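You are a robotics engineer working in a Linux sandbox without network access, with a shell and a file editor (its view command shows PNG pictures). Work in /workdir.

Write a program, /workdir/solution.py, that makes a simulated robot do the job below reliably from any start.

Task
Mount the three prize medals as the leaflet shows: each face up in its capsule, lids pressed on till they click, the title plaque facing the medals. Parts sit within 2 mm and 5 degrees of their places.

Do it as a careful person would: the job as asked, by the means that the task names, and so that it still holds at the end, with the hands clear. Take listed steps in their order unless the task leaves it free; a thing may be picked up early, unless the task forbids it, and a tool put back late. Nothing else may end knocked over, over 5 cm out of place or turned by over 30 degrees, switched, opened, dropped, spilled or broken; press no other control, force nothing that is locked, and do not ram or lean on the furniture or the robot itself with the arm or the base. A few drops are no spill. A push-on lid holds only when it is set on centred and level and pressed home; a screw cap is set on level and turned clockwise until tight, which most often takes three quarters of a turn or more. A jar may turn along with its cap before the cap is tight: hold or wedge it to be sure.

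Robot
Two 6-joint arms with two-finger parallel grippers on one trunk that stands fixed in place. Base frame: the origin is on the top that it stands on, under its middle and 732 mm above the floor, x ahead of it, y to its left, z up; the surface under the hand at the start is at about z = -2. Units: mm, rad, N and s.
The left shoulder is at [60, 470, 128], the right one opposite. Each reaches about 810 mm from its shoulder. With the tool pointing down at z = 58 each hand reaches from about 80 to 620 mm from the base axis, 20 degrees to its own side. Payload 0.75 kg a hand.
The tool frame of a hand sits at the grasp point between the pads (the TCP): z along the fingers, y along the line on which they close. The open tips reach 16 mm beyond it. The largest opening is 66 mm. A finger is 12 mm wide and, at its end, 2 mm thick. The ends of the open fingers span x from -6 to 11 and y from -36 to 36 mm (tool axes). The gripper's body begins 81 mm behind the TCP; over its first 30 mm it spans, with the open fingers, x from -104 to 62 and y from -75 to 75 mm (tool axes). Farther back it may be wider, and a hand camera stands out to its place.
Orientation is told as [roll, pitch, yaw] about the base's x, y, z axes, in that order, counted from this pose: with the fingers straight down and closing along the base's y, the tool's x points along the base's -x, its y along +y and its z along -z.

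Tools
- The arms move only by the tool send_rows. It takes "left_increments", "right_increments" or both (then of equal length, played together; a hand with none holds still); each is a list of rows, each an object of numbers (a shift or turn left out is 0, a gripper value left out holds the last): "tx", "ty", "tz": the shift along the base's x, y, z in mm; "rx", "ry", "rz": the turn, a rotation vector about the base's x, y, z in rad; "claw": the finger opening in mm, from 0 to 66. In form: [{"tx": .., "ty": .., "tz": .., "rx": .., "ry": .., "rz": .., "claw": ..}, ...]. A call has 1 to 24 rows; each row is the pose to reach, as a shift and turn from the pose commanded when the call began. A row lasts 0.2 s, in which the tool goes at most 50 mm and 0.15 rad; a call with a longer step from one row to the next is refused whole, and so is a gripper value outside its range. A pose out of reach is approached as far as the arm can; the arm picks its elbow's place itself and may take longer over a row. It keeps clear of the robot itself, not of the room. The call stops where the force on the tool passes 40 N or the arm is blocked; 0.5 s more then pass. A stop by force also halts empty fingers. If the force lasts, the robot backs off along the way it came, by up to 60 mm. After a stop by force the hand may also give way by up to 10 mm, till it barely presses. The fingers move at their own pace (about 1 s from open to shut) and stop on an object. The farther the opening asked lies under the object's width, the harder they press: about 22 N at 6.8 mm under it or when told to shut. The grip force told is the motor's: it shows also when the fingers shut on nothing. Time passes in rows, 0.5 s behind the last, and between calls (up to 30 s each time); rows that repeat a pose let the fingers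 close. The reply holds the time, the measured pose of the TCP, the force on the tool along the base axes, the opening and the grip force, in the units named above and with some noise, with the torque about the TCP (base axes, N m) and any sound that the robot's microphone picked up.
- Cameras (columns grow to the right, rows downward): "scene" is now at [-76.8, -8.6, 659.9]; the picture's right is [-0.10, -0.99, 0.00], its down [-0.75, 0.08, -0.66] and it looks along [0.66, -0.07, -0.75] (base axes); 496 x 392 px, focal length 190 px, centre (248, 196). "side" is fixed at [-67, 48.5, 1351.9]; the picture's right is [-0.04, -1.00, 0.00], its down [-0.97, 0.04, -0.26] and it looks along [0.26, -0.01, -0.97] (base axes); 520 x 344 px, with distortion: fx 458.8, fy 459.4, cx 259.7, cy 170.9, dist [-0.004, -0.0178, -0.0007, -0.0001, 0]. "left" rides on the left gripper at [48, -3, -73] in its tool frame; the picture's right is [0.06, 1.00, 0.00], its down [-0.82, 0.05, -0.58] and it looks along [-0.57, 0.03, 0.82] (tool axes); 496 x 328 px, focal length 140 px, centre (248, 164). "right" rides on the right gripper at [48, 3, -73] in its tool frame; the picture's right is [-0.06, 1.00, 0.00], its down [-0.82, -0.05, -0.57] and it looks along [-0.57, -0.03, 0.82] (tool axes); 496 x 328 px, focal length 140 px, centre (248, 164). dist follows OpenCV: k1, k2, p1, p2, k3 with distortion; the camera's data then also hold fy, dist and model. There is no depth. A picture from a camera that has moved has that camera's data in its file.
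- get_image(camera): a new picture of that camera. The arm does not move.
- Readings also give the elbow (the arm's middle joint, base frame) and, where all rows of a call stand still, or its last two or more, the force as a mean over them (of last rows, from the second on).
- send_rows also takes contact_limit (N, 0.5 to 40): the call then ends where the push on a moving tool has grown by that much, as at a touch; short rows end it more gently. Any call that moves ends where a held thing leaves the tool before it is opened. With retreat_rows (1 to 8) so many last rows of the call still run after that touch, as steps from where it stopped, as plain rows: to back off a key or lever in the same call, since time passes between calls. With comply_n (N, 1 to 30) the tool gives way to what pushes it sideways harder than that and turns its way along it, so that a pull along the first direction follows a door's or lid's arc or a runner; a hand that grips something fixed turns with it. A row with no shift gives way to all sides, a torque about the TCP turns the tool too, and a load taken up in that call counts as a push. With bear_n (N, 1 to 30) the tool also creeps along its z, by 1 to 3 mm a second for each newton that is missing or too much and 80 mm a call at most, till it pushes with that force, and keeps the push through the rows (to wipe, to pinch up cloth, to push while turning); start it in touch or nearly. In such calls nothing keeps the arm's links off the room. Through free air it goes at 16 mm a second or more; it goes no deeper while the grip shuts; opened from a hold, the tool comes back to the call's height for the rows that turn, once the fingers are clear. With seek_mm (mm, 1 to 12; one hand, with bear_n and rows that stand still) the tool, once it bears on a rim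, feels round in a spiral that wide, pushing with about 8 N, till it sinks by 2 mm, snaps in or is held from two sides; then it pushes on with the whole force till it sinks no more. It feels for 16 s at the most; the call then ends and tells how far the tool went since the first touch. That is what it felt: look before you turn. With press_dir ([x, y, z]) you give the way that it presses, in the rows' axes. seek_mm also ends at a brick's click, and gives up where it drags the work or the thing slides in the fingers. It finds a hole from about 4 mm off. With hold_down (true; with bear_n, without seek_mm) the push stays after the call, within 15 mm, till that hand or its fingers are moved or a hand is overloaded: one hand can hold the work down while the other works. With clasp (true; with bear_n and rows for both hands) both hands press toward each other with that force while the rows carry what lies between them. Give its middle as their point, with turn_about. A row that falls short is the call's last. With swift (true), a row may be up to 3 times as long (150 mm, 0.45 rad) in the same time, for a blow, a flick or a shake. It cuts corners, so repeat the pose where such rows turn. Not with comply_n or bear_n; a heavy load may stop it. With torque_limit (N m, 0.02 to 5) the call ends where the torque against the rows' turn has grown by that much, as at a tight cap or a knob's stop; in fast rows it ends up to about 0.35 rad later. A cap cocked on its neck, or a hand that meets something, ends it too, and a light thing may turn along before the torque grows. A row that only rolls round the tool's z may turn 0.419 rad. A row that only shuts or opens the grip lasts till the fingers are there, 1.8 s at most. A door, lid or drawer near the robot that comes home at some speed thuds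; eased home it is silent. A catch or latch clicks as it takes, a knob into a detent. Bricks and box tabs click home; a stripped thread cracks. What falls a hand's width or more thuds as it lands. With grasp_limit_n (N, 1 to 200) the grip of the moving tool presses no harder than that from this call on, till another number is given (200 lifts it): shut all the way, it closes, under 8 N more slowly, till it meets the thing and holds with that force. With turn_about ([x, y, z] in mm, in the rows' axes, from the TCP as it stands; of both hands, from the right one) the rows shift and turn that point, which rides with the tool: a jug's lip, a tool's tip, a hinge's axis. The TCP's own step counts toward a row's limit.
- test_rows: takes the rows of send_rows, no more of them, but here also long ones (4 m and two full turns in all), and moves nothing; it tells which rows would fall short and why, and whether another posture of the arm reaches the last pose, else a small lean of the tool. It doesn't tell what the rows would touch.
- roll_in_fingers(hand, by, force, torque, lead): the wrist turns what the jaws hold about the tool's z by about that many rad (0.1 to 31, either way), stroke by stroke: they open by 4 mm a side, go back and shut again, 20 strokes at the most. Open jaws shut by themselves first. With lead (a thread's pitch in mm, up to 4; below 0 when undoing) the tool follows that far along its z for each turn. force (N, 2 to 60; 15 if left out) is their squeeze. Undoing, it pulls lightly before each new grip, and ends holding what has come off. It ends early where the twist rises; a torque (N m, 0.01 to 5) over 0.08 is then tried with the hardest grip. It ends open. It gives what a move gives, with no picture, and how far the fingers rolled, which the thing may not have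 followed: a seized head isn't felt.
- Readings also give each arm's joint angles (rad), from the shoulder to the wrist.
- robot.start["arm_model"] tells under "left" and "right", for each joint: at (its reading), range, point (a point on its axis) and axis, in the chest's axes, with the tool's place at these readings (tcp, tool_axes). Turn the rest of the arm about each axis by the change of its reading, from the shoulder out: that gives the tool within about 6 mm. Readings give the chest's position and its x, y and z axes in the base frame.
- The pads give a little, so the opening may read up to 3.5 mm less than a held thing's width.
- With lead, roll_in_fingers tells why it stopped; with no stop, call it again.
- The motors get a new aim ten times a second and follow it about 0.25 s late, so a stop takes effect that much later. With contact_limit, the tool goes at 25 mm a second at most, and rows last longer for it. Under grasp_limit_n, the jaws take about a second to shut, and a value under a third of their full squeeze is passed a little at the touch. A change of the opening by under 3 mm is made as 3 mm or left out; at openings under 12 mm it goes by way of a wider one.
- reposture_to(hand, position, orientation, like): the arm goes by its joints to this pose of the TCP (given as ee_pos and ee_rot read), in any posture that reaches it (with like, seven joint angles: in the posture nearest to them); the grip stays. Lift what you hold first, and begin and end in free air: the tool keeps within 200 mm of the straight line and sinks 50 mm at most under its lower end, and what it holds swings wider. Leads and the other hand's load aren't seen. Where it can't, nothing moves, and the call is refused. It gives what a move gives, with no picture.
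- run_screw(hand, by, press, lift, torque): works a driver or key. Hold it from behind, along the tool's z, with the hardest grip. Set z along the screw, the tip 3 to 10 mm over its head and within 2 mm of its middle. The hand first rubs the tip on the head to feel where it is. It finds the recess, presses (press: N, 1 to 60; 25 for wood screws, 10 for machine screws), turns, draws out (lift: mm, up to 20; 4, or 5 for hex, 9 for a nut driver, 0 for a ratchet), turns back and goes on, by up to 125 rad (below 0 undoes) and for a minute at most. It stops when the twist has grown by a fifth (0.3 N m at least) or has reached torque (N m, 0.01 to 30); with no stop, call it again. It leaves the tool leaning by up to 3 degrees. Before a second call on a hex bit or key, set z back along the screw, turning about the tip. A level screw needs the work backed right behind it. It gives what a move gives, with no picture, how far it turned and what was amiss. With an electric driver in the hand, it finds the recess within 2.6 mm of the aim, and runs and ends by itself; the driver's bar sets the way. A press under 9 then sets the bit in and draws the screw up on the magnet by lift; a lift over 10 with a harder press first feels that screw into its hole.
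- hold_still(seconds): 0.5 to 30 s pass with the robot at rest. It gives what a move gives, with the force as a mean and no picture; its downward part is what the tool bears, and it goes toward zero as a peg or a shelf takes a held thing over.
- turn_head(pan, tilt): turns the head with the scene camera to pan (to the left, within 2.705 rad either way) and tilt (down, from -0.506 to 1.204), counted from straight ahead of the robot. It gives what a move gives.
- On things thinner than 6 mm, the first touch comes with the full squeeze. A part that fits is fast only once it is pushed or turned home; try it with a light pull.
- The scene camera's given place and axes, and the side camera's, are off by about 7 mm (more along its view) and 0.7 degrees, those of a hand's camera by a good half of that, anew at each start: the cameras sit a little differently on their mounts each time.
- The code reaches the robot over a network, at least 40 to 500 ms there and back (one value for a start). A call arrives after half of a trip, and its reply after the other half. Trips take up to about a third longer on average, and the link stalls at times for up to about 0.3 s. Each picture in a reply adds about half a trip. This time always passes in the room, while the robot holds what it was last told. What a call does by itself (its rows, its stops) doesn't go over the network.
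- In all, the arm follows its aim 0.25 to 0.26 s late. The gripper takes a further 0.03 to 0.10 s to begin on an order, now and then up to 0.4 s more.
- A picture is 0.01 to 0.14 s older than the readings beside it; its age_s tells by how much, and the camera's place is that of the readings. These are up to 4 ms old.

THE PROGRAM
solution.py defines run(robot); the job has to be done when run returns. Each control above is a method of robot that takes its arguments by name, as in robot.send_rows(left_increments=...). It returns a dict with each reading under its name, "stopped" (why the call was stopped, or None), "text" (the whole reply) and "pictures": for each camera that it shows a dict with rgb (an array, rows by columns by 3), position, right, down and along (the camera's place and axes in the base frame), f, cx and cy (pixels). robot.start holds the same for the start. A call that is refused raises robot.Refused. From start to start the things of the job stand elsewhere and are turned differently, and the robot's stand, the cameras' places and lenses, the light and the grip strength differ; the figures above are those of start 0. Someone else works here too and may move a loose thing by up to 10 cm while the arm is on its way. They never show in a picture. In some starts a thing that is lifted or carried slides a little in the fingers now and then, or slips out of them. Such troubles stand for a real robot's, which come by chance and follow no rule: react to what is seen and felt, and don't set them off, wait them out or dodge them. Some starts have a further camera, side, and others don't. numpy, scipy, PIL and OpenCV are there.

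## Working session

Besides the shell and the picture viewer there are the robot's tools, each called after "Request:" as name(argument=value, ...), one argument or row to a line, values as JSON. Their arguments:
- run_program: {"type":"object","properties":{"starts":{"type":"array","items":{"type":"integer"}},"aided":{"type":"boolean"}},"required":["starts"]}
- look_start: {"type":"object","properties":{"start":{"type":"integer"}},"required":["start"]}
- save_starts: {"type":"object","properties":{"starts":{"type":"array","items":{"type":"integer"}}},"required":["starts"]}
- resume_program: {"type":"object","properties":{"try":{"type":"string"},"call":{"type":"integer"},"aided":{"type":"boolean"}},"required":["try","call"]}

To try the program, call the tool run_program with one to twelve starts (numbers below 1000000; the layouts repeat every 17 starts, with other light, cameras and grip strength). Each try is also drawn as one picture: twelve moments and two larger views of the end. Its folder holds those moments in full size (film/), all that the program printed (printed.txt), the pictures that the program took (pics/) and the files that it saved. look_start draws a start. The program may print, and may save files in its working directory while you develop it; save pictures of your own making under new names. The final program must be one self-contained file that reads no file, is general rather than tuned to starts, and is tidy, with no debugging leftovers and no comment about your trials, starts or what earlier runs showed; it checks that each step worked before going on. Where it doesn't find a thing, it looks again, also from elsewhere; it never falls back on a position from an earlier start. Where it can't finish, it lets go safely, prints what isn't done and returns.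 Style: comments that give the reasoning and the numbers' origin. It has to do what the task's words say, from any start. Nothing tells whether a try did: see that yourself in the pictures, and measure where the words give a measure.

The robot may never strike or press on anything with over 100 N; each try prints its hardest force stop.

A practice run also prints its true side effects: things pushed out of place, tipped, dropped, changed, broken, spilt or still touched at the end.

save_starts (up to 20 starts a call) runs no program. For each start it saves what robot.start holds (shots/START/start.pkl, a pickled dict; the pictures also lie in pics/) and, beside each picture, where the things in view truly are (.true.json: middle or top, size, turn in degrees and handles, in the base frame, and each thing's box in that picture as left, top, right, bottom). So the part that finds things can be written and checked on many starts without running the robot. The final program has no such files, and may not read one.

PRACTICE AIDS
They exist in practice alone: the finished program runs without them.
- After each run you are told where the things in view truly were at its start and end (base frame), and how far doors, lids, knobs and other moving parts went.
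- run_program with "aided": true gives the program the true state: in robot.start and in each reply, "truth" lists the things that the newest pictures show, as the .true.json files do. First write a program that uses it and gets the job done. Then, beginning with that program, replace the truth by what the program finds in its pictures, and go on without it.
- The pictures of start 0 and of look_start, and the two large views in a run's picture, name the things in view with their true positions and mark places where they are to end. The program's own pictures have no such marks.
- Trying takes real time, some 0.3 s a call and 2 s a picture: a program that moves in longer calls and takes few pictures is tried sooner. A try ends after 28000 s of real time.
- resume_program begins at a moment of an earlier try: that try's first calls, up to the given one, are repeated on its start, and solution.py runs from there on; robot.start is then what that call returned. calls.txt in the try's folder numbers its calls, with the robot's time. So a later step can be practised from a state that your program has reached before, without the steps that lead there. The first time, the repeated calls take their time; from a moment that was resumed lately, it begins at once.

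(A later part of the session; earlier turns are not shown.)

```bash
cd /workdir && sed -n 1,440p p2_vision.py | cut -c1-160 | grep -v '^    "[A-Za-z0-9+/=]\{60,\}' | head -380
```

```text
# Weights on log R, G, B that rise across an edge toward the named side. Differences
# of logarithms do not depend on exposure or colour cast.
BLUE, GREEN, GOLD = (-0.5, -0.5, 1.0), (-1.0, 1.0, 0.0), (1.0, 0.0, -0.7)
RED, YELLOW, GREY = (0.9, -0.6, 0.0), (0.3, 0.5, -0.8), (-1.0, 0.4, 0.7)
LIGHT, DIM, DARK = (0.3, 0.2, 0.5), (-0.3, -0.2, -0.5), (-0.3, -0.4, -0.3)


class View:
    """A picture, and its camera's pose in the frame in which things are sought."""

    def __init__(self, picture):
        self.rgb = picture["rgb"].astype(np.float32)
        self.f = picture["f"]
        self.centre = np.array([picture["cx"], picture["cy"]]) - 0.5
        axes = np.array([picture["right"], picture["down"], picture["along"]]).T
        self.camera = pose(turn(turn_vector(axes)), picture["position"])
        self.clear = np.zeros(self.rgb.shape[:2], np.uint8)
        self.clear[3:-3, 3:-3] = 1

    def pixels(self, points):
        """Pixels of points that are given in the camera's frame."""
        return self.centre + self.f * points[..., :2] / np.maximum(points[..., 2:], 1.0)

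    def project(self, points):
        return self.pixels(apply(inv(self.camera), points))

    def sample(self, pixels, image=None, order=1):
        image = self.rgb if image is None else image
        grid = pixels.reshape(len(pixels), -1, 2).astype(np.float32)
        values = cv2.remap(image, grid, None, order, borderMode=cv2.BORDER_REPLICATE)
        return values.reshape(pixels.shape[:-1] + image.shape[2:])

    def sees(self, pixels):
        return self.sample(np.clip(pixels, -9, 9999), self.clear, cv2.INTER_NEAREST) > 0

    def hide(self, pixels, margin=3):
        """Mark the convex hull of these pixels as covered."""
        hull = cv2.convexHull(np.clip(pixels, -3000, 3000).round().astype(np.int32))
        cv2.fillConvexPoly(self.clear, hull, 0)
        cv2.polylines(self.clear, [hull], True, 0, 2 * margin)

    def find_edges(self, pixels, normals, signals, reach):
        """Offset along each normal of the best rising edge within reach, and its strength."""
        steps = np.arange(-reach - 3, reach + 3.01, 0.25)
        colours = self.sample(pixels[:, None] + normals[:, None] * steps[:, None], order=cv2.INTER_CUBIC)
        slope = gaussian_filter1d(colours, 2.5, axis=1, order=1) * 4
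        rise = (slope / (gaussian_filter1d(np.maximum(colours, 0), 6, axis=1) + 10) * signals[:, None]).sum(2)
        peaks = np.zeros_like(rise)
        peaks[:, 1:-1] = (rise[:, 1:-1] > rise[:, :-2]) & (rise[:, 1:-1] >= rise[:, 2:])
        score = rise * peaks * np.maximum(1 - 0.6 * (steps / reach) ** 2, 0) * (abs(steps) <= reach)
        best, rows = np.clip(score.argmax(1), 8, len(steps) - 9), np.arange(len(pixels))
        # The log signal picks the edge but leans to its darker side. The centre of the
        # plain colour slope within two pixels does not.
        window = best[:, None] + np.arange(-8, 9)
        change = np.maximum((slope[rows[:, None], window] * slope[rows, best][:, None]).sum(2), 0)
        change = np.maximum(change - 0.4 * change.max(1, keepdims=True), 0) + 1e-9
        return (steps[window] * change).sum(1) / change.sum(1), np.maximum(score[rows, best], 0)


# An outline is an array with a row for each point: position, tangent and the signal
# that is higher on the tangent's left, as seen from the camera.
def line(a, b, signal, count):
    a, b = np.array(a, float), np.array(b, float)
    along = (np.arange(count)[:, None] + 0.5) / count
    return np.hstack([a + (b - a) * along, np.tile(np.r_[unit(b - a), signal], (count, 1))])


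def ring(count):
    angles = np.arange(count) * 2 * np.pi / count
    return np.c_[np.cos(angles), np.sin(angles), np.zeros(count)]


def rectangle(x0, x1, y0, y1, near_z, far_z, eye, signal, counts):
    """A block's outline: at near_z where its side faces the eye, else at far_z."""
    corners = np.array([(x0, y0, 0), (x1, y0, 0), (x1, y1, 0), (x0, y1, 0)], float)
    rows = np.vstack([line(a, b, signal, count)
                      for a, b, count in zip(corners, np.roll(corners, -1, 0), counts * 2)])
    rows[:, 2] = np.where(((eye - rows[:, :3]) * np.cross(rows[:, 3:6], UP)).sum(1) > 0, near_z, far_z)
    return rows


def circle(centre, radius, near_z, far_z, eye, signal, count=48):
    """A cylinder's outline: at near_z where its outside faces the eye, else at far_z."""
    out = ring(count)
    points = np.r_[centre, 0] + radius * out
    points[:, 2] = np.where(((eye - points) * out).sum(1) > 0, near_z, far_z)
    return np.hstack([points, np.cross(UP, out), np.tile(signal, (count, 1))])


class Fit:
    """Gauss-Newton fit of outlines to the edges in pictures.

    Each term is (view, outline, place): outline(eye) gives the rows as seen from the
    eye, place(x) their pose in the camera's frame for the parameters x. prior is the
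    covariance of x about zero, and reaches are the shrinking search widths in pixels.
    """

    SIGMA = 0.5  # px; neighbouring points share their errors, so over twice the scatter
    WEAKEST = 0.025  # an edge's least rise in log intensity per pixel

    def __init__(self, terms, prior, reaches, start=0.0):
        self.x, self.covariance = np.zeros(len(prior)) + start, prior
        information = inv(prior)
        for reach in reaches:
            rows = [self.linearise(*term, reach) for term in terms]
            jacobian, offset, strength = (np.concatenate(column) for column in zip(*rows))
            found, step = strength > self.WEAKEST, np.zeros(len(self.x))
            for width in np.array([1, 0.5, 0.25, 0.25]) * max(reach, 2.4):
                weight = found / (1 + ((offset - jacobian @ step) / width) ** 2) ** 2
                weighted = jacobian.T * weight / max(self.SIGMA, reach / 5) ** 2
                self.covariance = inv(information + weighted @ jacobian)
                step = self.covariance @ (weighted @ offset - information @ self.x)
            self.x = self.x + step
        good = found & (abs(offset - jacobian @ step) < 0.8)
        self.good = np.split(good, np.cumsum([len(row[1]) for row in rows])[:-1])
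        self.hits, self.share = int(good.sum()), good.sum() / max(len(good), 12)
        self.strength = float((np.minimum(strength, 0.2) * good).sum() / max(len(good), 12))

    def linearise(self, view, outline, place, reach):
        placed = place(self.x)
        rows = outline(inv(placed)[:3, 3])
        points = apply(placed, rows[:, :3])
        visible = view.sees(view.pixels(points)) & (points[:, 2] > 15)
        if not visible.any():
            return np.zeros((0, len(self.x))), np.zeros(0), np.zeros(0)
        rows = rows[visible]
        pixels = view.pixels(points[visible])
        tangents = unit(view.pixels(apply(placed, rows[:, :3] + 0.1 * rows[:, 3:6])) - pixels)
        normals = np.c_[tangents[:, 1], -tangents[:, 0]]
        jacobian = [((view.pixels(apply(place(self.x + d), rows[:, :3])) - pixels) * normals).sum(1)
                    for d in np.eye(len(self.x)) * 1e-5]
        return (np.array(jacobian).T * 1e5, *view.find_edges(pixels, normals, rows[:, 6:], reach))


# Sizes in mm, in the stand's frame: its origin lies on the board under the stand's
# middle, x points to the slot, y to the left. They were measured from close pictures.
BOARD, STAND = (-79.0, 168.5, -309.0, 309.0), (-50.0, 50.0, -118.0, 118.0)
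FELT, SLOT_FRAME = (-46.3, 27.3, -114.5, 114.5), (32.0, 45.6, -48.8, 48.8)
TABLE_Z, PEG_Z, FLOOR_Z, FELT_Z, SLOT_Z = -14.0, 9.0, 16.0, 21.3, 26.0
SOCKETS = {"small": (-10.4, 76.0), "large": (-10.4, 0.0), "medium": (-10.4, -78.0)}
SOCKET_RADII = {"small": 19.6, "large": 26.6, "medium": 23.1}
SLOT, PEGS, PEG_RADIUS = (38.8, 0.0), ((110.0, -90.0, 0), (110.0, 0.0, 0), (110.0, 95.0, 0)), 7.5
FOAM = 11.7  # from a cup's underside to the foam that its medal lies on
PITCH = 2.5
PLACES = np.mgrid[-240:240:PITCH, -420:420:PITCH, 0:1][..., 0].transpose(1, 2, 0)  # where parts are sought


def inside(box, points):
    return (points[..., 0] > box[0]) & (points[..., 0] < box[1]) & (points[..., 1] > box[2]) & (points[..., 1] < box[3])


def ground(points):
    """The height of table, board, peg or stand under the points."""
    pegs = [norm((points - peg)[..., :2], axis=-1) < PEG_RADIUS for peg in PEGS]
    return np.select(pegs + [inside(box, points) for box in (SLOT_FRAME, FELT, STAND, BOARD)],
                     [PEG_Z] * 3 + [SLOT_Z, FELT_Z, FLOOR_Z, 0.0], TABLE_Z)


def stand_outline(eye):
    sockets = [circle(SOCKETS[size], SOCKET_RADII[size], FELT_Z, FLOOR_Z, eye, -np.array(BLUE), 36)
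               for size in SOCKETS]
    return np.vstack([rectangle(*FELT, FLOOR_Z, FELT_Z, eye, BLUE, (16, 38))] + sockets)


def crisp_outline(eye):
    """The stand's outline without the felt's sides where they face the eye: shadow and slot blur their foot."""
    rows = stand_outline(eye)
    facing = ((eye - rows[:, :3]) * np.cross(rows[:, 3:6], UP)).sum(1)
    limit = np.where(rows[:, 0] == FELT[1], 0.0, 0.2 * (eye[2] - FELT_Z))
    return rows[(facing < limit) | (rows[:, 8] < 0)]


def board_outline(eye):
    return rectangle(*BOARD, 0, 0, eye, GREEN, (16, 40))


def finger_outline(width):
    """Outer edge, end and inner edge of both fingers in the tool's frame."""
    edges = [((13.5, 12.65, -10), (8.42, 2.74, 14), 14), ((7.5, 0, 15.5), (-1, 0, 15.5), 7),
             ((-1.98, 0.04, 14), (-10.88, 2.57, -10), 14)]
    rows = []
    for a, b, count in edges:
        a, b = np.add(a, (0, width / 2, 0)), np.add(b, (0, width / 2, 0))
        rows += [line(a, b, DARK, count), line(b * (1, -1, 1), a * (1, -1, 1), DARK, count)]
    return np.vstack(rows)


def find_stand(view):
    """The stand's pose in the base frame from the scene camera, and the share of edges found."""
    def place(x):
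        return pose(turn((0, 0, x[3])), x[:3] + (300, 0, 10))

    terms = [(view, outline, lambda x: inv(view.camera) @ place(x)) for outline in (stand_outline, board_outline)]
    fits = [Fit(terms, np.diag([300, 300, 8, 0.3]) ** 2, (10, 6, 4, 2), (x, y, 0, 0))
            for x in range(-120, 121, 40) for y in range(-200, 201, 50)]
    best = max(fits, key=lambda fit: fit.hits)
    return place(best.x), best.share


class Part:
    """Something to be mounted. Its pose is that of the middle of its underside."""

    def __init__(self, kind, size, radius, height):
        self.kind, self.size, self.name = kind, size, f"{size} {kind}"
        self.radius, self.height = radius, height
        self.pose, self.missed_at = None, []
        self.handled = self.fell = self.seated = False  # fell: it has left the fingers and was not seen since
        self.face_down = False

    def fit(self, views, guess, sigma, reaches, yaw=0.0, pivot=(0, 0, 0)):
        """Fit the outline near a guessed pose; sigma is in the part's axes, turned by yaw and set at pivot."""
        terms = [(view, lambda eye: self.outline(eye, guess), lambda x, seen=inv(view.camera) @ guess: seen @ nudge(x))
                 for view in views]
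        spread = np.kron(np.eye(2), turn(yaw * UP)) * sigma
        spread[:3, 3:] = np.cross(pivot, spread[3:, 3:].T).T
        fit = Fit(terms, spread @ spread.T, reaches)
        fit.pose = guess @ nudge(fit.x)
        return fit

    def match(self, views, poses):
        """A quick score for each of many poses: how much the outline stands out from its sides."""
        total, weights = np.zeros(len(poses)), np.full(len(poses), 0.15)
        for view in views:
            distance, image = norm(poses[:, :3, 3] - view.camera[:3, 3], axis=1), np.log(view.rgb + 10)
            for chunk in np.array_split(np.arange(len(poses)), len(poses) // 4000 + 1):
                framed = (abs(view.project(poses[chunk, :3, 3]) - view.centre) < view.centre).all(1)
                chunk = chunk[framed & (distance[chunk] < 420)]
                if not len(chunk):
                    continue
                rotations, places = poses[chunk, :3, :3], poses[chunk, :3, 3]
                on, off = self.probes(np.einsum("nij,ni->nj", rotations, view.camera[:3, 3] - places))
                points = [probes @ rotations.transpose(0, 2, 1) + places[:, None] for probes in on + off]
                pixels, signals = [view.project(p) for p in points], self.signal(points[-1])
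                values = [(view.sample(p, image) * signals).sum(2) for p in pixels]
                contrast = np.min(values[:len(on)], 0) - np.max(values[len(on):], 0)
                weight = view.sees(pixels[-1]) * (250 / distance[chunk, None]) ** 2 / contrast.shape[1]
                total[chunk] += (np.clip(contrast, -0.1, 0.2) * weight).sum(1)
                weights[chunk] += weight.sum(1)
        return total / weights


class Disc(Part):
    """A cup, a medal, a lid, or the closed capsule that they make."""

    RADII = {"small": 19.0, "medium": 22.5, "large": 26.0}
    # What each kind adds to that radius, and its height.
    SHAPES = {"cup": (0.0, 17.0), "lid": (3.0, 9.0), "medal": (-3.0, 5.0), "capsule": (3.0, 19.5)}
    # The edges that show: distance inside the radius, height on the near and on the
    # far side, and what lies inside. Cups and lids are clear but for a light band.
    EDGES = {"cup": [(2.55, 15.9, 11.2, DIM), (0.2, 11.2, 16.8, LIGHT)],
             "lid": [(2.8, 5.5, 0.5, DIM), (-0.1, 0.7, 5.3, LIGHT)],
             "medal": [(-0.1, 3.5, 3.4, RED)],
             "capsule": [(5.5, 13.5, 14.2, DIM), (0.15, 10.5, 16.7, LIGHT)]}
    LOOSE = (1.5, 0.09, 0.09, 0.001)  # sigma of height, lean and turn at rest; a circle does not show its turn

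    def __init__(self, kind, size):
        super().__init__(kind, size, self.RADII[size] + self.SHAPES[kind][0], self.SHAPES[kind][1])
        self.edges, self.width = self.EDGES[kind], 2 * self.radius

    def signal(self, points):
        return LIGHT

    def outline(self, eye, placed):
        return np.vstack([circle((0, 0), self.radius - inset, near, far, eye, signal)
                          for inset, near, far, signal in self.edges])

    def hull(self, placed):
        return apply(placed, np.vstack([ring(16) * self.radius + UP * z for z in (0, self.height)]))

    def distance(self, points):
        """How far points in the part's frame lie beside it."""
        return norm(points[..., :2], axis=-1) - self.radius

    def in_fingers(self, view, placed, yaw, pivot):
        """The pose of the held part, or None. It can slide along the pads, and pivot between them when touched."""
        if unit(apply(inv(placed), view.camera[:3, 3]))[2] < 0.4:  # seen nearly edge on, its rings merge
            return None
        firm, loose = (1.5, 0.3, 0.7, 0.004, 0.008, 0.004), (4, 0.3, 2.5, 0.006, 0.15, 0.004)
        fits = [self.fit([view], placed, sigma, reaches, yaw, pivot)
                for sigma, reaches in ((firm, (3, 2, 2)), (loose, (4, 3, 2, 2)), (loose, (10, 6, 3, 2, 2)))]
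        fit = max(fits, key=lambda fit: fit.share + 0.08 * (fit is fits[0]))
        return fit.pose if fit.share > 0.5 else None

    def probes(self, eyes):
        """Points on the light band or the medal's face, and points beside it."""
        out = ring(24).astype(np.float32)
        facing = (eyes @ out.T > self.radius)[..., None]
        edges = [out * (self.radius - inset) + np.where(facing, near, far) * UP for inset, near, far, _ in self.edges]
        if len(edges) == 1:
            return [edges[0] - 2.5 * out, edges[0] - 9 * out], [edges[0] + 2.5 * out]
        return [(edges[0] + edges[1]) / 2], [edges[0] - 3 * out, edges[1] + 3 * out]

    def resting(self, support):
        """How the part would lie at each place: flat, or with the lean that lets its middle down the farthest."""
        heights, places = support(PLACES).astype(np.float32), PLACES.astype(np.float32)
        cells = np.mgrid[-12:13, -12:13, 0:1][..., 0].transpose(1, 2, 0) * PITCH
        slopes = np.arange(0.1, 1.25, 0.07)
        leans = np.array([np.eye(3)] + [turn(axis * slope) for slope in slopes for axis in ring(12)])
        lowest, best = np.full(heights.shape, np.inf), np.zeros(heights.shape, int)
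        for index, normal in enumerate(leans[:, :, 2]):
            gradient = np.float32(-normal / normal[2])
            footprint = np.uint8(np.hypot(norm(cells, axis=2), cells @ gradient) < self.radius)
            middle = cv2.dilate(heights - places @ gradient, footprint) + places @ gradient
            lower = middle < lowest - 0.1
            lowest[lower], best[lower] = middle[lower], index
        poses = np.tile(np.eye(4), (best.size, 1, 1))
        poses[:, :3, :3], poses[:, :3, 3] = leans[best.ravel()], (PLACES + lowest[..., None] * UP).reshape(-1, 3)
        return poses if self.kind == "lid" else np.vstack([poses, [level((*SOCKETS[self.size], FLOOR_Z))]])


class Medal(Disc):
    """The large medal is gold, the medium one silver and the small one bronze."""

    def __init__(self, size):
        super().__init__("medal", size)
        self.face_down, self.flips = None, 0  # None: not known yet

    def signal(self, points):
        """All are redder than board and felt. The wooden table is redder still, but not as yellow, or not as grey."""
        return np.where(inside(BOARD, points)[..., None], RED, GREY if self.size == "medium" else YELLOW)

    def outline(self, eye, placed):
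        rows = super().outline(eye, placed)
        return np.c_[rows[:, :6], self.signal(apply(placed, rows[:, :3]))]

    def resting(self, support):
        """Anywhere but over a socket, which looks like a medal."""
        poses = super().resting(support)
        return poses[np.min([norm(poses[:, :2, 3] - socket, axis=1) for socket in SOCKETS.values()], 0) > 14]


class Plaque(Part):
    """The title plaque, upright. Its text faces along its -x."""

    HALF = np.array([2.0, 44.4, 16.0])
    END = 43.7  # where the top face seems to end, its edges being rounded
    LOOSE = (0.3, 0.004, 0.01, 0.03)  # it stands on something level

    def __init__(self):
        super().__init__("plaque", "title", self.HALF[1], 2 * self.HALF[2])
        self.width = 2 * self.HALF[0]

    def signal(self, points):
        return GOLD

    def outline(self, eye, placed):
        """The parts that stand out of the rack, whose wood has its colour, and show against the board."""
        x, y, _ = self.HALF
        rows = rectangle(-x, x, -y, y, 0, self.height, eye, -np.array(GREEN), (1, 50))
        return rows[(abs(rows[:, 1]) > 33) & (abs(rows[:, 1]) < 43)]

    def ends(self, view, placed):
        """Where the gold ends on the line along the top face, by the step between the 5 mm on either side."""
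        along = np.arange(-80, 80.1, 0.25)
        pixels = view.project(apply(placed, along[:, None] * (0, 1, 0) + self.height * UP))
        step = np.convolve(np.log(view.sample(pixels) + 10) @ GOLD, np.repeat((1, 0, -1), (20, 1, 20)) / 20, "same")
        step *= abs(abs(along) - self.END) < 25
        ends = [(-side * step * (side * along > 0)).argmax() for side in (-1, 1)]
        return along[ends] if abs(step[ends]).min() > 0.15 else None

    def fit(self, views, guess, sigma, reaches):
        """In the view that shows it best, its sides give its place across and its turn, its ends its place along."""
        fits = [Part.fit(self, [view], guess, sigma, reaches) for view in views]
        for view, fit in zip(views, fits):
            ends = self.ends(view, fit.pose)
            if ends is not None and abs(ends[1] - ends[0] - 2 * self.END) < 7:
                fit.pose = fit.pose @ pose(position=(0, ends.mean(), 0))
            else:
                fit.share = 0
        return max(fits, key=lambda fit: fit.share)

    def in_fingers(self, view, placed, yaw, pivot):
        """Slide and pivot the held plaque till its ends lie on the rays along which they are seen."""
        true = np.array([-self.END, self.END])
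        for _ in range(3):
            ends, eye = self.ends(view, placed), apply(inv(placed), view.camera[:3, 3])
            if ends is None:
                return None
            lever = pivot[2] - self.height - true * (eye[1] - ends) / (eye[2] - self.height)
            slide, angle = np.linalg.solve(np.c_[(1, 1), lever], ends - true)
```

```bash
cd /workdir && sed -n 1,150p p3_arm.py
```

```text
TIPS = np.array([3.3, 0.0, 15.5])  # the point between the fingers' ends, in the tool's frame


def hand(point, yaw, lean=0.0):
    """The tool's pose with its tips at a point; with a positive lean it points ahead."""
    return pose(turn(yaw * UP) @ turn((0, -lean, 0)) @ DOWN, point) @ pose(position=-TIPS)


class Trouble(Exception):
    """A step did not work out."""


class Hopeless(Exception):
    """Trying again will not help."""


class Arm:
    """One arm with its camera. All poses are true ones, in the stand's frame.

    The readings are off by degrees, so a Kalman filter learns the errors from the
    pictures. Its state: six joint offsets, the camera's seat on the hand (6), the
    base against the board (4), the board against the stand (3), and each joint's
    play, which is new after every move.
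    """

    SIGMA = np.array([0.012, 0.015, 0.015, 0.05, 0.05, 0.06] + [4, 4, 8] + [0.007] * 3 + [10, 10, 10, 0.02]
                     + [0.7, 0.7, 0.003] + [0.0007, 0.001, 0.001, 0.002, 0.004, 0.002])
    # Measured on the arm: a joint stops short of its command by BAND (rad), shoulder
    # and elbow give way by SAG (rad per mm of lever to the wrist), and each joint is
    # a spring of STIFFNESS (N mm per rad).
    BAND = np.array([4.3, 10.5, 7.5, 2.2, 1.7, 4]) * 1e-3
    SAG = np.array([0, 41e-6, 35e-6, 0, 0, 0])
    STIFFNESS = np.array([43, 170, 150, 10, 37, 10]) * 1e3

    def __init__(self, robot, side):
        self.robot, self.side, self.sign = robot, side, 1 if side == "left" else -1
        self.model = Kinematics(robot.start, side)
        self.clicks = 0
        self.read(robot.start)
        self.nominal_mount = inv(self.model.forward(self.q)) @ View(robot.start["pictures"][side]).camera
        self.base, self.state, self.covariance = np.eye(4), np.zeros(25), np.diag(self.SIGMA ** 2)
        self.command, self.trim, self.parked = None, np.zeros(6), False
        rest = pose(DOWN, (290, self.sign * 430, 240))
        self.rest = self.model.inverse(rest, self.model.posture(rest))
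        self.part, self.held, self.grip_yaw = None, None, 0.0

    def read(self, reply):
        """Joint angles from the readings, each weighted by its noise."""
        self.width, self.squeeze = reply[self.side + "_gripper_width"], reply[self.side + "_finger_force"]
        self.force = np.array(reply[self.side + "_force"])
        self.clicks += "snap" in str(reply.get("heard"))
        q = np.array(reply[self.side + "_joint angles"])[Kinematics.JOINTS]
        rotation = Rotation.from_euler("xyz", reply[self.side + "_ee_rot"]).as_matrix() @ DOWN
        tool, jacobian = self.model.jacobian(q)
        weights = np.repeat([1 / 0.1, 1 / 0.003], 3)
        error = gap(tool, pose(rotation, reply[self.side + "_ee_pos"])) * weights
        self.q = q + np.linalg.lstsq(np.vstack([jacobian * weights[:, None], np.eye(6) / 0.001]),
                                     np.r_[error, np.zeros(6)], rcond=None)[0]

    def board(self, state):
        return level((state[16], state[17], 0), state[18])

    def frame(self, state):
        return self.board(state) @ level(state[12:15], state[15]) @ self.base

    def mount(self, state):
        return self.nominal_mount @ nudge(state[6:12])

    def tool(self, q=None, state=None):
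        q, state = self.q if q is None else q, self.state if state is None else state
        return self.frame(state) @ self.model.forward(q + state[:6] + state[19:])

    def tips_z(self):
        """The height of the fingertips' lowest corner."""
        return apply(self.tool(), [(x, 0, TIPS[2]) for x in (-1.0, 7.5)])[:, 2].min()

    def bearing(self, point):
        """The direction from the shoulder to a point."""
        way = point - apply(self.frame(self.state), self.model.points[0])
        return np.arctan2(way[1], way[0])

    def joints(self, target, near=None):
        """The joint readings at which the tool truly has this pose."""
        target = inv(self.frame(self.state)) @ target
        q = self.model.inverse(target, self.model.posture(target) if near is None else near)
        if q is not None:
            q = q - self.state[:6] - self.state[19:]
        if q is None or (q < self.model.limits[:, 0] + 0.04).any() or (q > self.model.limits[:, 1] - 0.04).any():
            raise Trouble("out of reach")
        return q

    def picture(self):
        view = View(self.robot.get_image(camera=self.side)["pictures"][self.side])
        view.q, view.width = self.model.inverse(view.camera @ inv(self.nominal_mount), self.q), self.width
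        if view.q is None:
            view.q = self.q
        return view

    def fit_mount(self, views):
        """Find the camera's seat from the outline of the open fingers."""
        rows, view = finger_outline(views[0].width), views[0]
        darkness = np.mean([np.log(view.rgb + 10) @ np.float32(DARK) for view in views], 0)
        points = apply(inv(self.nominal_mount), rows[:, :3])
        along = unit(view.pixels(apply(inv(self.nominal_mount), rows[:, :3] + rows[:, 3:6])) - view.pixels(points))
        inward = along[:, ::-1] * (1, -1)
        shifts = np.mgrid[-10:10.1:0.75, -10:10.1:0.75, -21:21.1:1.5].reshape(3, -1).T
        pixels = view.pixels(points - shifts[:, None])
        contrast = view.sample(pixels + inward, darkness) - view.sample(pixels - inward, darkness)
        start = np.zeros(25)
        start[6:9] = shifts[np.clip(contrast, -0.1, 0.3).mean(1).argmax()]
        terms = [(view, lambda eye: rows, lambda x: inv(self.mount(x))) for view in views]
        fit = Fit(terms, np.diag(self.SIGMA ** 2), (3, 2, 2), start)
        note(self.side, 'mount', fit.share, fit.x[6:9])  #D
        if fit.share < 0.45:
            raise Trouble("the fingers do not show")
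        self.state, self.covariance = fit.x, fit.covariance

    def locate(self, view, covered=()):
        """Correct the filter by the edges of stand and board, and give the view its true pose."""
        self.state[19:], self.covariance[19:], self.covariance[:, 19:] = 0, 0, 0
        self.covariance[19:, 19:] = np.diag(self.SIGMA[19:] ** 2)
        self.covariance[:6, :6] += np.eye(6) * 0.0004 ** 2
        mount = self.mount(self.state)
        for side in (1, -1):
            finger = view.pixels(apply(inv(mount), [(x, side * (view.width / 2 + y), z) for x, y, z in
                                                    ((8.5, 0, 15.5), (-1.5, 0, 15.5), (-20, 4, -35))]))
            edge = view.centre[0] + side * 300
            view.hide(np.vstack([finger, (edge, finger[0, 1] + 20), (edge, 400), (finger[2, 0], 400)]), 2)
        view.camera, unhidden = self.tool(view.q) @ mount, view.clear.copy()
        for points in covered:
            view.hide(view.project(points), 2)

        def stand(x):
            return inv(self.tool(view.q, self.state + x) @ self.mount(self.state + x))

        terms = [(view, crisp_outline, stand), (view, board_outline, lambda x: stand(x) @ self.board(self.state + x))]
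        fit, least = Fit(terms, self.covariance, (8, 4, 2, 2)), 0.5
        if self.covariance[5, 5] > 0.03 ** 2:  # nothing is learnt yet: the edges may lie 50 px off
            least = 0.6
            for start in np.random.default_rng(0).multivariate_normal(np.zeros(25), self.covariance, 150):
                if fit.share < 0.72 or fit.hits < 100:
                    fit = max(fit, Fit(terms, self.covariance, (24, 16, 8, 4, 2, 2), start), key=lambda fit: fit.hits)
        view.located = fit.hits > 25 and fit.share > least
        view.info = [(int(g.sum()), len(g)) for g in fit.good]  #D
        if view.located:
            self.state, self.covariance = self.state + fit.x, fit.covariance
        view.tool, view.clear = self.tool(view.q), unhidden
        view.camera = view.tool @ self.mount(self.state)
```

```bash
cd /workdir && cat dev.py rec.py; grep -hE "^[0-9]+ (left|right) \[" runs/03[0-2]_*/notes.txt | cut -c1-220 | head -70 | awk '{print}' | sed -E 's/ +/ /g' | head -64
```

```text
import pickle,glob,sys
for f in ('p1_geom.py','p2_vision.py'): exec(open(f).read())
from mont import mont
from scipy.optimize import least_squares
np.set_printoptions(precision=2,suppress=True,linewidth=170)
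TAB=pickle.load(open('tab.pkl','rb'))
def rpose(r,h): return pose(Rotation.from_euler('xyz',r[h+'_ee_rot']).as_matrix()@DOWN,r[h+'_ee_pos'])
def layout(f): return TAB[int(f.split('start')[1].split('/')[0])%17]
def standpose(T):
    m=np.array([T[k+' prize medal']['centre'] for k in('gold','silver','bronze')]); p=np.array(T['title plaque']['centre'])
    yaw=np.radians(T['title plaque']['yaw']+90); R=turn([0,0,yaw])
    return pose(R,m.mean(0)-R@[110,5/3,11.4])
def draw(view,sets,box=None,k=3):
    im=view.rgb.astype(np.uint8); x0,y0,x1,y1=box or (0,0,496,328)
    im=cv2.warpAffine(im,np.array([[k,0,(-x0+.5)*k-.5],[0,k,(-y0+.5)*k-.5]],float),(int((x1-x0)*k),int((y1-y0)*k)),flags=cv2.INTER_CUBIC)
    for uv,c in zip(sets,[(255,255,0),(0,255,255),(255,0,255),(255,0,0)]*9):
        for u in uv:
            if abs(u).max()<2e3: cv2.circle(im,tuple(np.round(((u-[x0,y0]+.5)*k-.5)*16).astype(int).tolist()),14,c,-1,cv2.LINE_AA,4)
    return im
exec(open('p3_arm.py').read())
class Fake:
    def __init__(s,start): s.start=start
def loadcal():
    O={}
    for k,V in pickle.load(open('cal.pkl','rb')).items():
        O[k]=[]
        for d in V:
            v=View.__new__(View); v.__dict__.update(d); v.rgb=v.rgb.astype(np.float32); O[k].append(v)
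    return O
def crop(v,p,sets=(),half=42,size=380):
    u=v.project(np.array(p,float)); return draw(v,sets,(u[0]-half,u[1]-half,u[0]+half,u[1]+half),size/2/half)[:size-1,:size-1]
def rect(v,o,a,b,na,nb,k=8,grid=10):
    A,B=np.meshgrid(np.arange(na*k)/k,np.arange(nb*k)/k); P=np.array(o)+A[...,None]*np.array(a)+B[...,None]*np.array(b)
    return np.clip(v.sample(v.project(P),order=cv2.INTER_CUBIC),0,255)
def load(run):
    f=sorted(glob.glob('runs/%s/log.pkl'%run) or glob.glob('runs/%s*/log.pkl'%run))[-1]; d=pickle.load(open(f,'rb'))
    d['notes']=sum((pickle.load(open(g,'rb')) for g in sorted(glob.glob(f[:-7]+'views*.pkl'))),[])
    for n in d['notes']:
        v=View.__new__(View); v.__dict__.update(n['view']); v.rgb=cv2.imdecode(v.rgb,-1).astype(np.float32); v.clear=cv2.imdecode(v.clear,-1); n['v']=v
    return d
def note(*a): print(*['%.2f' % x if isinstance(x, float) else x for x in a])
def keep(*a,**k): pass
def rim(part, placed, view): return apply(placed, part.outline(apply(inv(placed), view.camera[:3, 3]), placed)[:, :3])
def versus(job,part,placed=None): return [(part.pose if placed is None else placed)[:3,3]]
exec(open('p4_job.py').read())
def tname(p): return 'title plaque' if p.kind=='plaque' else dict(small='bronze',medium='silver',large='gold')[p.size]+' prize medal' if p.kind=='medal' else f'{p.size} capsule {p.kind}'.replace('capsule capsule', 'capsule cup')
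def mkpart(name): return Plaque() if 'plaque' in name else Medal(name.split()[0]) if 'medal' in name else Disc(*name.split()[::-1])
def true_pos(n,part,P): return apply(inv(n['S']),n['truth'][tname(part)]['centre'])-P[:3,2]*(8.5 if part.kind == 'capsule' else part.height / 2)
import json
def pics(run,cam):
    return [dict(json.load(open(f[:-3]+'json')),rgb=cv2.imread(f)[...,::-1]) for f in sorted(glob.glob('runs/%s/pics/*%s.png'%(run,cam)))]
def calviews(run,side):
    d=pickle.load(open('runs/%s/log.pkl'%run,'rb')); arm=Arm(Fake(d['start']),side)
    arm.base=inv(find_stand(View(pics(run,'scene')[1]))[0]); V=[]; q=arm.rest
    for p in pics(run,side)[1:6]:
        v=View(p); v.q=q=arm.model.inverse(v.camera@inv(arm.nominal_mount),q); v.width=66; V.append(v)
    return arm,V


import pickle, traceback, time
NOTES = []
class Rec:
    def __init__(s, robot):
        s._r = robot; s.start = robot.start; s.Refused = robot.Refused; s.calls = []; s.truth = {}; s.tn = {}; s.S = None; s.job = None
        s._t(robot.start)
    def _t(s, r):
        for t in r.get('truth') or []: s.truth[t['name']] = t; s.tn[t['name']] = len(s.calls)
    def __getattr__(s, n):
        def f(**k):
            r = getattr(s._r, n)(**k); s.calls.append((n, k, {a: b for a, b in r.items() if a != 'pictures'})); s._t(r)
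            if r.get('heard') or r.get('stopped'): note('   !!', n, r.get('heard'), r.get('stopped'))
            if 'out of reach' in r.get('text', '') and n != 'test_rows': note('   !!', [l[:200] for l in r['text'].split('\n') if 'out of reach' in l])
            return r
        return f
REC = [None]
def note(*a):
    np.set_printoptions(precision=1, suppress=True, linewidth=250)
    with open('notes.txt', 'a') as f: print(len(REC[0].calls), *['%.2f' % x if isinstance(x, float) else x for x in a], file=f)
def keep(tag, view, *sets, **k):
    d = dict(view.__dict__, rgb=cv2.imencode('.png', view.rgb.astype(np.uint8))[1], clear=cv2.imencode('.png', view.clear)[1])
    R = REC[0]; J = R.job
    NOTES.append(dict(tag=tag, n=len(R.calls), view=d, sets=[view.project(s) for s in sets], truth=dict(R.truth), S=R.S,
                      poses={p.name: p.pose for p in J.parts}, held=[(a.part.name, a.held.copy(), a.grip_yaw) for a in J.arms if a.part], **k))
def rim(part, placed, view):
    return apply(placed, part.outline(apply(inv(placed), view.camera[:3, 3]), placed)[:, :3])
def tname(p):
    return 'title plaque' if p.kind == 'plaque' else dict(small='bronze', medium='silver', large='gold')[p.size] + ' prize medal' if p.kind == 'medal' else f'{p.size} capsule {p.kind}'.replace('capsule capsule', 'capsule cup')
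def versus(job, part, placed=None):
    R = REC[0]; T = R.truth; placed = part.pose if placed is None else placed
    out = ['at', placed[:3, 3], 't%.1f' % (tilt(placed) * 57.3)]
    if R.S is None and all(k + ' prize medal' in T for k in ('gold', 'silver', 'bronze')):
        m = np.array([T[k + ' prize medal']['centre'] for k in ('gold', 'silver', 'bronze')]); d = m[1] - m[0]
        Q = turn([0, 0, (np.arctan2(d[1], d[0]) - np.pi / 2 + np.radians(T['gold prize medal']['yaw'] + 90)) / 2]); R.S = pose(Q, m.mean(0) - Q @ [110, 5 / 3, 11.4]); R.yaw0 = T['gold prize medal']['yaw']
    t = T.get(tname(part))
    if t and R.S is not None:
        out += ['TRUE' if R.tn[tname(part)] == len(R.calls) else 'old', apply(inv(R.S), t['centre']) - placed[:3, 2] * (8.5 if part.kind == 'capsule' else part.height / 2), 't%d' % t['tilt']] + (['y%d' % (t['yaw'] - R.yaw0)] if part.kind in ('medal', 'plaque') else [])
    return out
_run = run
def run(robot):
    REC[0] = R = Rec(robot); t0 = time.time()
    try: _run(R)
    except Exception: note(traceback.format_exc()); print(traceback.format_exc()[-600:])
    note('END real', time.time() - t0, 'cpu', time.process_time())
    pickle.dump(dict(start=robot.start, calls=R.calls), open('log.pkl', 'wb'))
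    for i in range(0, len(NOTES), 60): pickle.dump(NOTES[i:i + 60], open('views%02d.pkl' % (i // 60), 'wb'))
13 left [-0.3 -0.2 -0.1 -1. 1.9 0.8] [-1.3 0.4 0. ] [[(196, 200), (48, 55)], [(66, 70), (33, 42)], [(56, 57), (29, 31)], [(72, 78), (24, 30)], [(0, 0), (34, 37)]]
24 right [ 0.3 -0.2 0.5 -2.2 0.3 -0.2] [-1.3 0.1 0. ] [[(177, 187), (52, 52)], [(85, 96), (42, 44)], [(80, 86), (29, 31)], [(97, 105), (26, 27)], [(0, 0), (39, 39)]]
13 left [ 0.2 -0.2 0.2 -0.6 1.7 3.2] [-0.1 -0.4 0. ] [[(149, 152), (47, 57)], [(94, 100), (41, 46)], [(102, 105), (31, 36)], [(118, 136), (31, 35)], [(0, 0), (40, 42)]]
24 right [ 0.1 -0.1 0.3 -0.1 2. 3.9] [-0.5 0.3 -0. ] [[(185, 189), (40, 54)], [(91, 97), (43, 44)], [(96, 100), (30, 33)], [(107, 112), (35, 36)], [(0, 0), (36, 40)]]
13 left [-0.7 -0.5 0.4 3.5 1.6 -5.6] [-1.2 0. -0. ] [[(128, 144), (48, 57)], [(61, 68), (40, 44)], [(99, 103), (22, 30)], [(173, 198), (18, 23)], [(0, 0), (44, 45)]]
24 right [ 0.7 -0.1 0.1 -2.7 -1. 1.9] [ 0.6 -0.4 0. ] [[(130, 133), (53, 54)], [(83, 85), (42, 43)], [(103, 107), (31, 31)], [(106, 125), (19, 24)], [(0, 0), (37, 40)]]
13 left [ 0.2 -0.7 -0.5 1.2 1.8 4.1] [-1.8 -0.9 -0. ] [[(183, 189), (52, 59)], [(98, 107), (37, 46)], [(107, 116), (32, 37)], [(130, 160), (28, 37)], [(0, 0), (38, 44)]]
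24 right [ 0.4 -0.4 -0.3 0.3 0.9 1.4] [-0. 0.2 -0. ] [[(140, 161), (45, 57)], [(86, 94), (47, 48)], [(94, 103), (25, 33)], [(113, 151), (23, 27)], [(0, 0), (36, 42)]]
13 left [-0.3 0. 0.3 -0.1 3.4 1.4] [0.7 0.6 0. ] [[(167, 194), (53, 56)], [(81, 90), (39, 41)], [(50, 56), (28, 31)], [(40, 53), (24, 25)], [(0, 0), (34, 38)]]
24 right [-0.2 -0.6 0.5 1.8 2.6 0.9] [-1.9 0.5 0. ] [[(135, 151), (50, 55)], [(72, 79), (29, 41)], [(93, 98), (28, 31)], [(140, 157), (21, 28)], [(0, 0), (39, 43)]]
13 left [ 0. -0.4 -0.3 1.8 1.1 0.9] [-1.4 0.1 -0. ] [[(186, 188), (49, 55)], [(95, 107), (41, 44)], [(100, 108), (30, 34)], [(129, 151), (30, 34)], [(0, 0), (42, 43)]]
24 right [-0.1 -0.5 -0.2 1.4 0.8 -1.2] [-2. -0.2 0. ] [[(139, 143), (58, 58)], [(84, 87), (35, 44)], [(108, 108), (26, 32)], [(160, 179), (23, 24)], [(0, 0), (44, 44)]]
13 left [-0.7 -0.3 -0.2 4.7 1.2 -1.2] [-2. 0.7 -0. ] [[(142, 147), (51, 56)], [(70, 81), (33, 40)], [(100, 107), (22, 32)], [(152, 179), (25, 30)], [(0, 0), (39, 44)]]
24 right [ 0.8 0.5 0.9 -6.5 -1.5 1.1] [ 0.2 -0.5 0. ] [[(154, 160), (54, 55)], [(80, 83), (43, 43)], [(82, 86), (30, 32)], [(59, 83), (30, 32)], [(0, 0), (34, 36)]]
13 left [ 0.1 0.3 0.4 -0.2 -2.5 -0. ] [-1. 0.6 -0. ] [[(156, 162), (45, 56)], [(86, 98), (37, 42)], [(98, 105), (27, 30)], [(129, 135), (18, 24)], [(0, 0), (40, 41)]]
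24 right [-0.4 -0.5 0.3 1.7 2.7 1.6] [-0.1 0.3 -0. ] [[(167, 183), (49, 54)], [(75, 94), (40, 40)], [(62, 69), (28, 30)], [(90, 106), (29, 30)], [(0, 0), (38, 40)]]
13 left [-0.2 -0.4 -0.4 2.3 0.2 2.6] [-1.6 -0.2 -0. ] [[(185, 194), (53, 58)], [(106, 118), (35, 40)], [(95, 108), (35, 36)], [(115, 129), (36, 40)], [(0, 0), (40, 43)]]
24 right [-0.5 -0.5 -0.5 5.7 -0.3 0.7] [-1.5 -0.4 0. ] [[(132, 141), (63, 64)], [(94, 98), (33, 39)], [(112, 117), (30, 35)], [(155, 189), (35, 38)], [(0, 0), (47, 48)]]
13 left [-0.1 0.2 0.5 -1.2 1. 0.8] [-1.1 0. -0. ] [[(175, 187), (44, 52)], [(85, 94), (34, 41)], [(59, 62), (22, 27)], [(73, 74), (22, 26)], [(0, 0), (33, 37)]]
24 right [ 0.3 -0.3 0.6 -2.1 0.1 -0.1] [-1.6 0.1 0. ] [[(180, 187), (52, 53)], [(88, 93), (37, 42)], [(91, 97), (21, 29)], [(120, 123), (24, 26)], [(0, 0), (39, 40)]]
13 left [-0.2 -0.5 0.2 0.2 1.1 -0.5] [-1.5 -0.4 -0. ] [[(195, 200), (52, 55)], [(95, 107), (38, 47)], [(94, 101), (31, 35)], [(118, 128), (34, 38)], [(0, 0), (36, 41)]]
24 right [ 0.4 -0.7 0.4 -0.3 -1.4 2. ] [-1.4 0.4 0. ] [[(161, 179), (55, 57)], [(91, 101), (43, 44)], [(101, 106), (27, 32)], [(95, 135), (30, 31)], [(0, 0), (39, 41)]]
13 left [ 0.1 0. -0.1 -1.7 1.9 0.4] [-1.4 -0.3 -0. ] [[(178, 181), (45, 53)], [(86, 92), (38, 40)], [(78, 91), (18, 28)], [(103, 104), (25, 30)], [(0, 0), (35, 39)]]
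24 right [-0.1 -0.3 0.3 0.2 2.7 0.4] [-1.3 0.6 0. ] [[(166, 178), (52, 56)], [(86, 91), (38, 43)], [(83, 98), (22, 33)], [(117, 137), (26, 26)], [(0, 0), (40, 41)]]
13 left [ 0.3 -0.6 -0.7 1.2 1.8 4.2] [-1.8 -0.7 -0. ] [[(185, 189), (52, 57)], [(93, 108), (39, 46)], [(109, 116), (30, 37)], [(141, 160), (29, 37)], [(0, 0), (38, 44)]]
24 right [ 0.4 -0.7 0.3 0.2 0.3 1.2] [ 0.2 0.3 -0. ] [[(140, 164), (45, 56)], [(82, 95), (47, 47)], [(91, 101), (26, 33)], [(109, 149), (23, 27)], [(0, 0), (39, 42)]]
13 left [ 0. 0.1 0.3 -0.1 -2.1 -0. ] [-1.1 0.3 -0. ] [[(157, 164), (43, 56)], [(86, 99), (36, 43)], [(95, 104), (28, 31)], [(132, 136), (18, 22)], [(0, 0), (39, 41)]]
24 right [-0.4 -0.6 0.1 1.6 3. 1.6] [-0.1 0. -0. ] [[(166, 183), (49, 55)], [(75, 93), (42, 42)], [(65, 70), (29, 30)], [(91, 114), (28, 29)], [(0, 0), (39, 40)]]
13 left [-0.2 0.1 0.4 -1. 1. 2.9] [0.7 0.2 0. ] [[(191, 194), (51, 54)], [(74, 77), (45, 45)], [(94, 98), (30, 34)], [(96, 117), (35, 38)], [(0, 0), (41, 41)]]
24 right [-0. -0.3 0.2 -0.3 2.1 4. ] [-0.4 0.2 -0. ] [[(181, 194), (40, 53)], [(85, 98), (40, 43)], [(89, 96), (27, 33)], [(92, 111), (37, 37)], [(0, 0), (39, 40)]]
13 left [-0.1 -0.6 0. 0.3 1.1 -2.1] [-1.5 -0.3 -0. ] [[(160, 174), (44, 55)], [(78, 95), (41, 44)], [(83, 99), (26, 32)], [(126, 152), (21, 25)], [(0, 0), (40, 42)]]
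24 right [-0.5 -0.5 0.4 5.1 0.5 -1.4] [-2.4 0.2 0. ] [[(121, 143), (55, 60)], [(90, 98), (33, 45)], [(110, 119), (28, 34)], [(170, 200), (23, 31)], [(0, 0), (44, 48)]]
13 left [-0.4 -0.7 0.5 2.6 0.2 1.5] [-1.3 -0.5 -0. ] [[(163, 175), (52, 59)], [(93, 106), (37, 45)], [(80, 91), (26, 32)], [(76, 84), (30, 32)], [(0, 0), (36, 42)]]
24 right [-0.1 -0.3 0.4 -0.4 2. -1. ] [-1.9 -0.4 0. ] [[(154, 159), (53, 55)], [(77, 78), (35, 43)], [(91, 98), (20, 30)], [(112, 142), (24, 26)], [(0, 0), (40, 41)]]
13 left [ 0. -0.1 0.5 -1.5 1.4 3.8] [-1.5 -0.3 -0. ] [[(189, 200), (44, 52)], [(90, 96), (30, 40)], [(74, 81), (21, 32)], [(75, 87), (28, 35)], [(0, 0), (31, 37)]]
24 right [ 0.2 -0.1 0.3 -1.1 1.7 -2.4] [-0.9 0.2 0. ] [[(136, 157), (49, 55)], [(79, 86), (37, 45)], [(84, 89), (25, 29)], [(107, 127), (22, 26)], [(0, 0), (39, 40)]]
13 left [-0.2 -0.3 -0.1 1.3 1.5 -2.1] [-1.6 0.1 -0. ] [[(146, 152), (50, 54)], [(83, 93), (39, 42)], [(98, 108), (23, 31)], [(174, 184), (23, 25)], [(0, 0), (38, 43)]]
24 right [ 0.2 -0.7 -0.5 1. 0.1 3.8] [-1.7 0.2 0. ] [[(162, 181), (56, 59)], [(96, 101), (31, 43)], [(105, 108), (24, 34)], [(102, 140), (33, 37)], [(0, 0), (40, 42)]]
13 left [-0.3 0.1 -0.2 0.5 1.2 1.6] [0.6 0.9 0. ] [[(177, 191), (45, 55)], [(96, 104), (37, 43)], [(76, 80), (27, 33)], [(55, 63), (26, 35)], [(0, 0), (36, 40)]]
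24 right [-0.3 -0.4 0. 1.6 1.6 -1.2] [-1.5 -0.2 0. ] [[(140, 145), (55, 57)], [(85, 87), (44, 45)], [(98, 102), (23, 30)], [(138, 160), (22, 24)], [(0, 0), (42, 43)]]
13 left [-0.6 -0.2 0.3 2.1 0.5 0.5] [0.7 0.6 0. ] [[(178, 187), (45, 54)], [(76, 78), (37, 44)], [(89, 100), (32, 33)], [(121, 143), (23, 33)], [(0, 0), (34, 41)]]
24 right [-0.5 -0.3 0.1 4.2 0.7 -2. ] [-2. -0.1 0. ] [[(127, 139), (55, 57)], [(69, 71), (31, 44)], [(107, 114), (21, 32)], [(160, 197), (22, 27)], [(0, 0), (43, 46)]]
13 left [-0.4 -0.7 0.5 3.5 1.5 -5.7] [-1.5 0. -0. ] [[(58, 60), (53, 60)], [(57, 61), (41, 44)], [(98, 102), (19, 27)], [(161, 188), (25, 28)], [(0, 0), (43, 44)]]
24 right [ 0.7 -0.4 -0.1 -2.1 0. 2.4] [-1.8 0.4 0. ] [[(134, 136), (51, 55)], [(83, 87), (36, 43)], [(95, 99), (23, 31)], [(96, 113), (26, 27)], [(0, 0), (38, 39)]]
13 left [-0.6 -0.5 -0.5 1.1 1.5 3.7] [-1.3 -0.5 -0. ] [[(193, 198), (46, 54)], [(96, 106), (35, 41)], [(68, 73), (27, 34)], [(44, 50), (32, 38)], [(0, 0), (34, 39)]]
24 right [ 0.2 -0.2 -0.4 0.5 1.1 1. ] [-1.5 0.2 0. ] [[(168, 177), (54, 57)], [(94, 97), (33, 42)], [(96, 107), (26, 33)], [(131, 155), (28, 29)], [(0, 0), (40, 43)]]
13 left [-0.1 -0.6 0.3 0.1 4. 1.7] [-1.3 -0.1 -0. ] [[(159, 171), (48, 54)], [(48, 58), (39, 41)], [(52, 71), (16, 27)], [(85, 91), (22, 26)], [(0, 0), (38, 38)]]
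24 right [-0. -0.5 0.3 1.8 2.7 1.2] [-1.9 -0.1 0. ] [[(129, 140), (54, 57)], [(78, 83), (36, 43)], [(92, 100), (25, 30)], [(138, 164), (25, 28)], [(0, 0), (42, 43)]]
13 left [-0.3 0.1 0.1 1.5 -0.1 0.5] [0.9 1.2 0. ] [[(134, 169), (50, 54)], [(85, 97), (34, 40)], [(70, 77), (20, 30)], [(76, 106), (20, 28)], [(0, 0), (36, 40)]]
24 right [-0.2 -0.6 -0.1 1.5 0.6 -1.1] [-1.8 0.1 0. ] [[(137, 150), (55, 56)], [(81, 88), (40, 45)], [(89, 96), (25, 32)], [(110, 138), (20, 24)], [(0, 0), (38, 40)]]
13 left [ 0.1 0.2 -0.6 0.6 0.2 -0.3] [-2.6 -1. -0. ] [[(97, 112), (34, 58)], [(39, 91), (12, 46)], [(34, 120), (0, 35)], [(144, 187), (1, 32)], [(0, 0), (36, 45)]]
24 right [ 0.3 0.8 0.5 -6.6 -1.4 1.4] [ 0.1 -0.6 0. ] [[(185, 193), (47, 50)], [(81, 90), (39, 39)], [(48, 52), (19, 20)], [(49, 54), (29, 31)], [(0, 0), (31, 33)]]
13 left [-0.4 -0.3 0.3 0.1 -1.6 0.2] [-1.5 -0.1 0. ] [[(189, 200), (53, 57)], [(103, 111), (36, 40)], [(74, 75), (28, 29)], [(53, 55), (32, 39)], [(0, 0), (35, 38)]]
24 right [-0.4 -0.4 -0. 1.7 3.1 1.6] [-1.2 -0.1 0. ] [[(178, 193), (52, 53)], [(92, 97), (42, 43)], [(89, 93), (30, 33)], [(125, 152), (31, 33)], [(0, 0), (42, 42)]]
13 left [-0.4 -0.8 0.1 2. -0.1 2.8] [-0.2 -0.3 0. ] [[(178, 194), (47, 62)], [(92, 101), (40, 43)], [(87, 91), (31, 37)], [(98, 124), (37, 42)], [(0, 0), (38, 42)]]
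24 right [-0.5 -0.8 -0.5 5.8 -0.2 0.5] [-1.5 0.2 0. ] [[(155, 159), (60, 62)], [(99, 105), (39, 46)], [(122, 125), (32, 37)], [(175, 200), (38, 45)], [(0, 0), (47, 49)]]
13 left [-0. -0.2 0.3 -0.9 1.4 0.6] [-1.6 0.2 -0. ] [[(175, 181), (47, 52)], [(80, 83), (30, 42)], [(93, 96), (21, 30)], [(102, 112), (21, 24)], [(0, 0), (35, 39)]]
24 right [ 0.4 0. 0.6 -2.7 -0.6 -0.1] [ 0.5 -0.8 0. ] [[(163, 172), (52, 55)], [(82, 85), (42, 43)], [(83, 90), (23, 30)], [(98, 121), (22, 23)], [(0, 0), (35, 39)]]
13 left [-0.1 -0. 0.2 -0.7 0.3 -0.6] [0.7 0.7 0. ] [[(165, 181), (52, 56)], [(89, 98), (44, 44)], [(81, 94), (32, 32)], [(94, 117), (26, 27)], [(0, 0), (39, 41)]]
24 right [ 0.2 -0.1 0.6 -0.9 -2.7 1.5] [ 0.5 0.1 -0. ] [[(150, 158), (55, 58)], [(94, 104), (44, 45)], [(108, 113), (29, 35)], [(116, 140), (37, 41)], [(0, 0), (39, 42)]]
```

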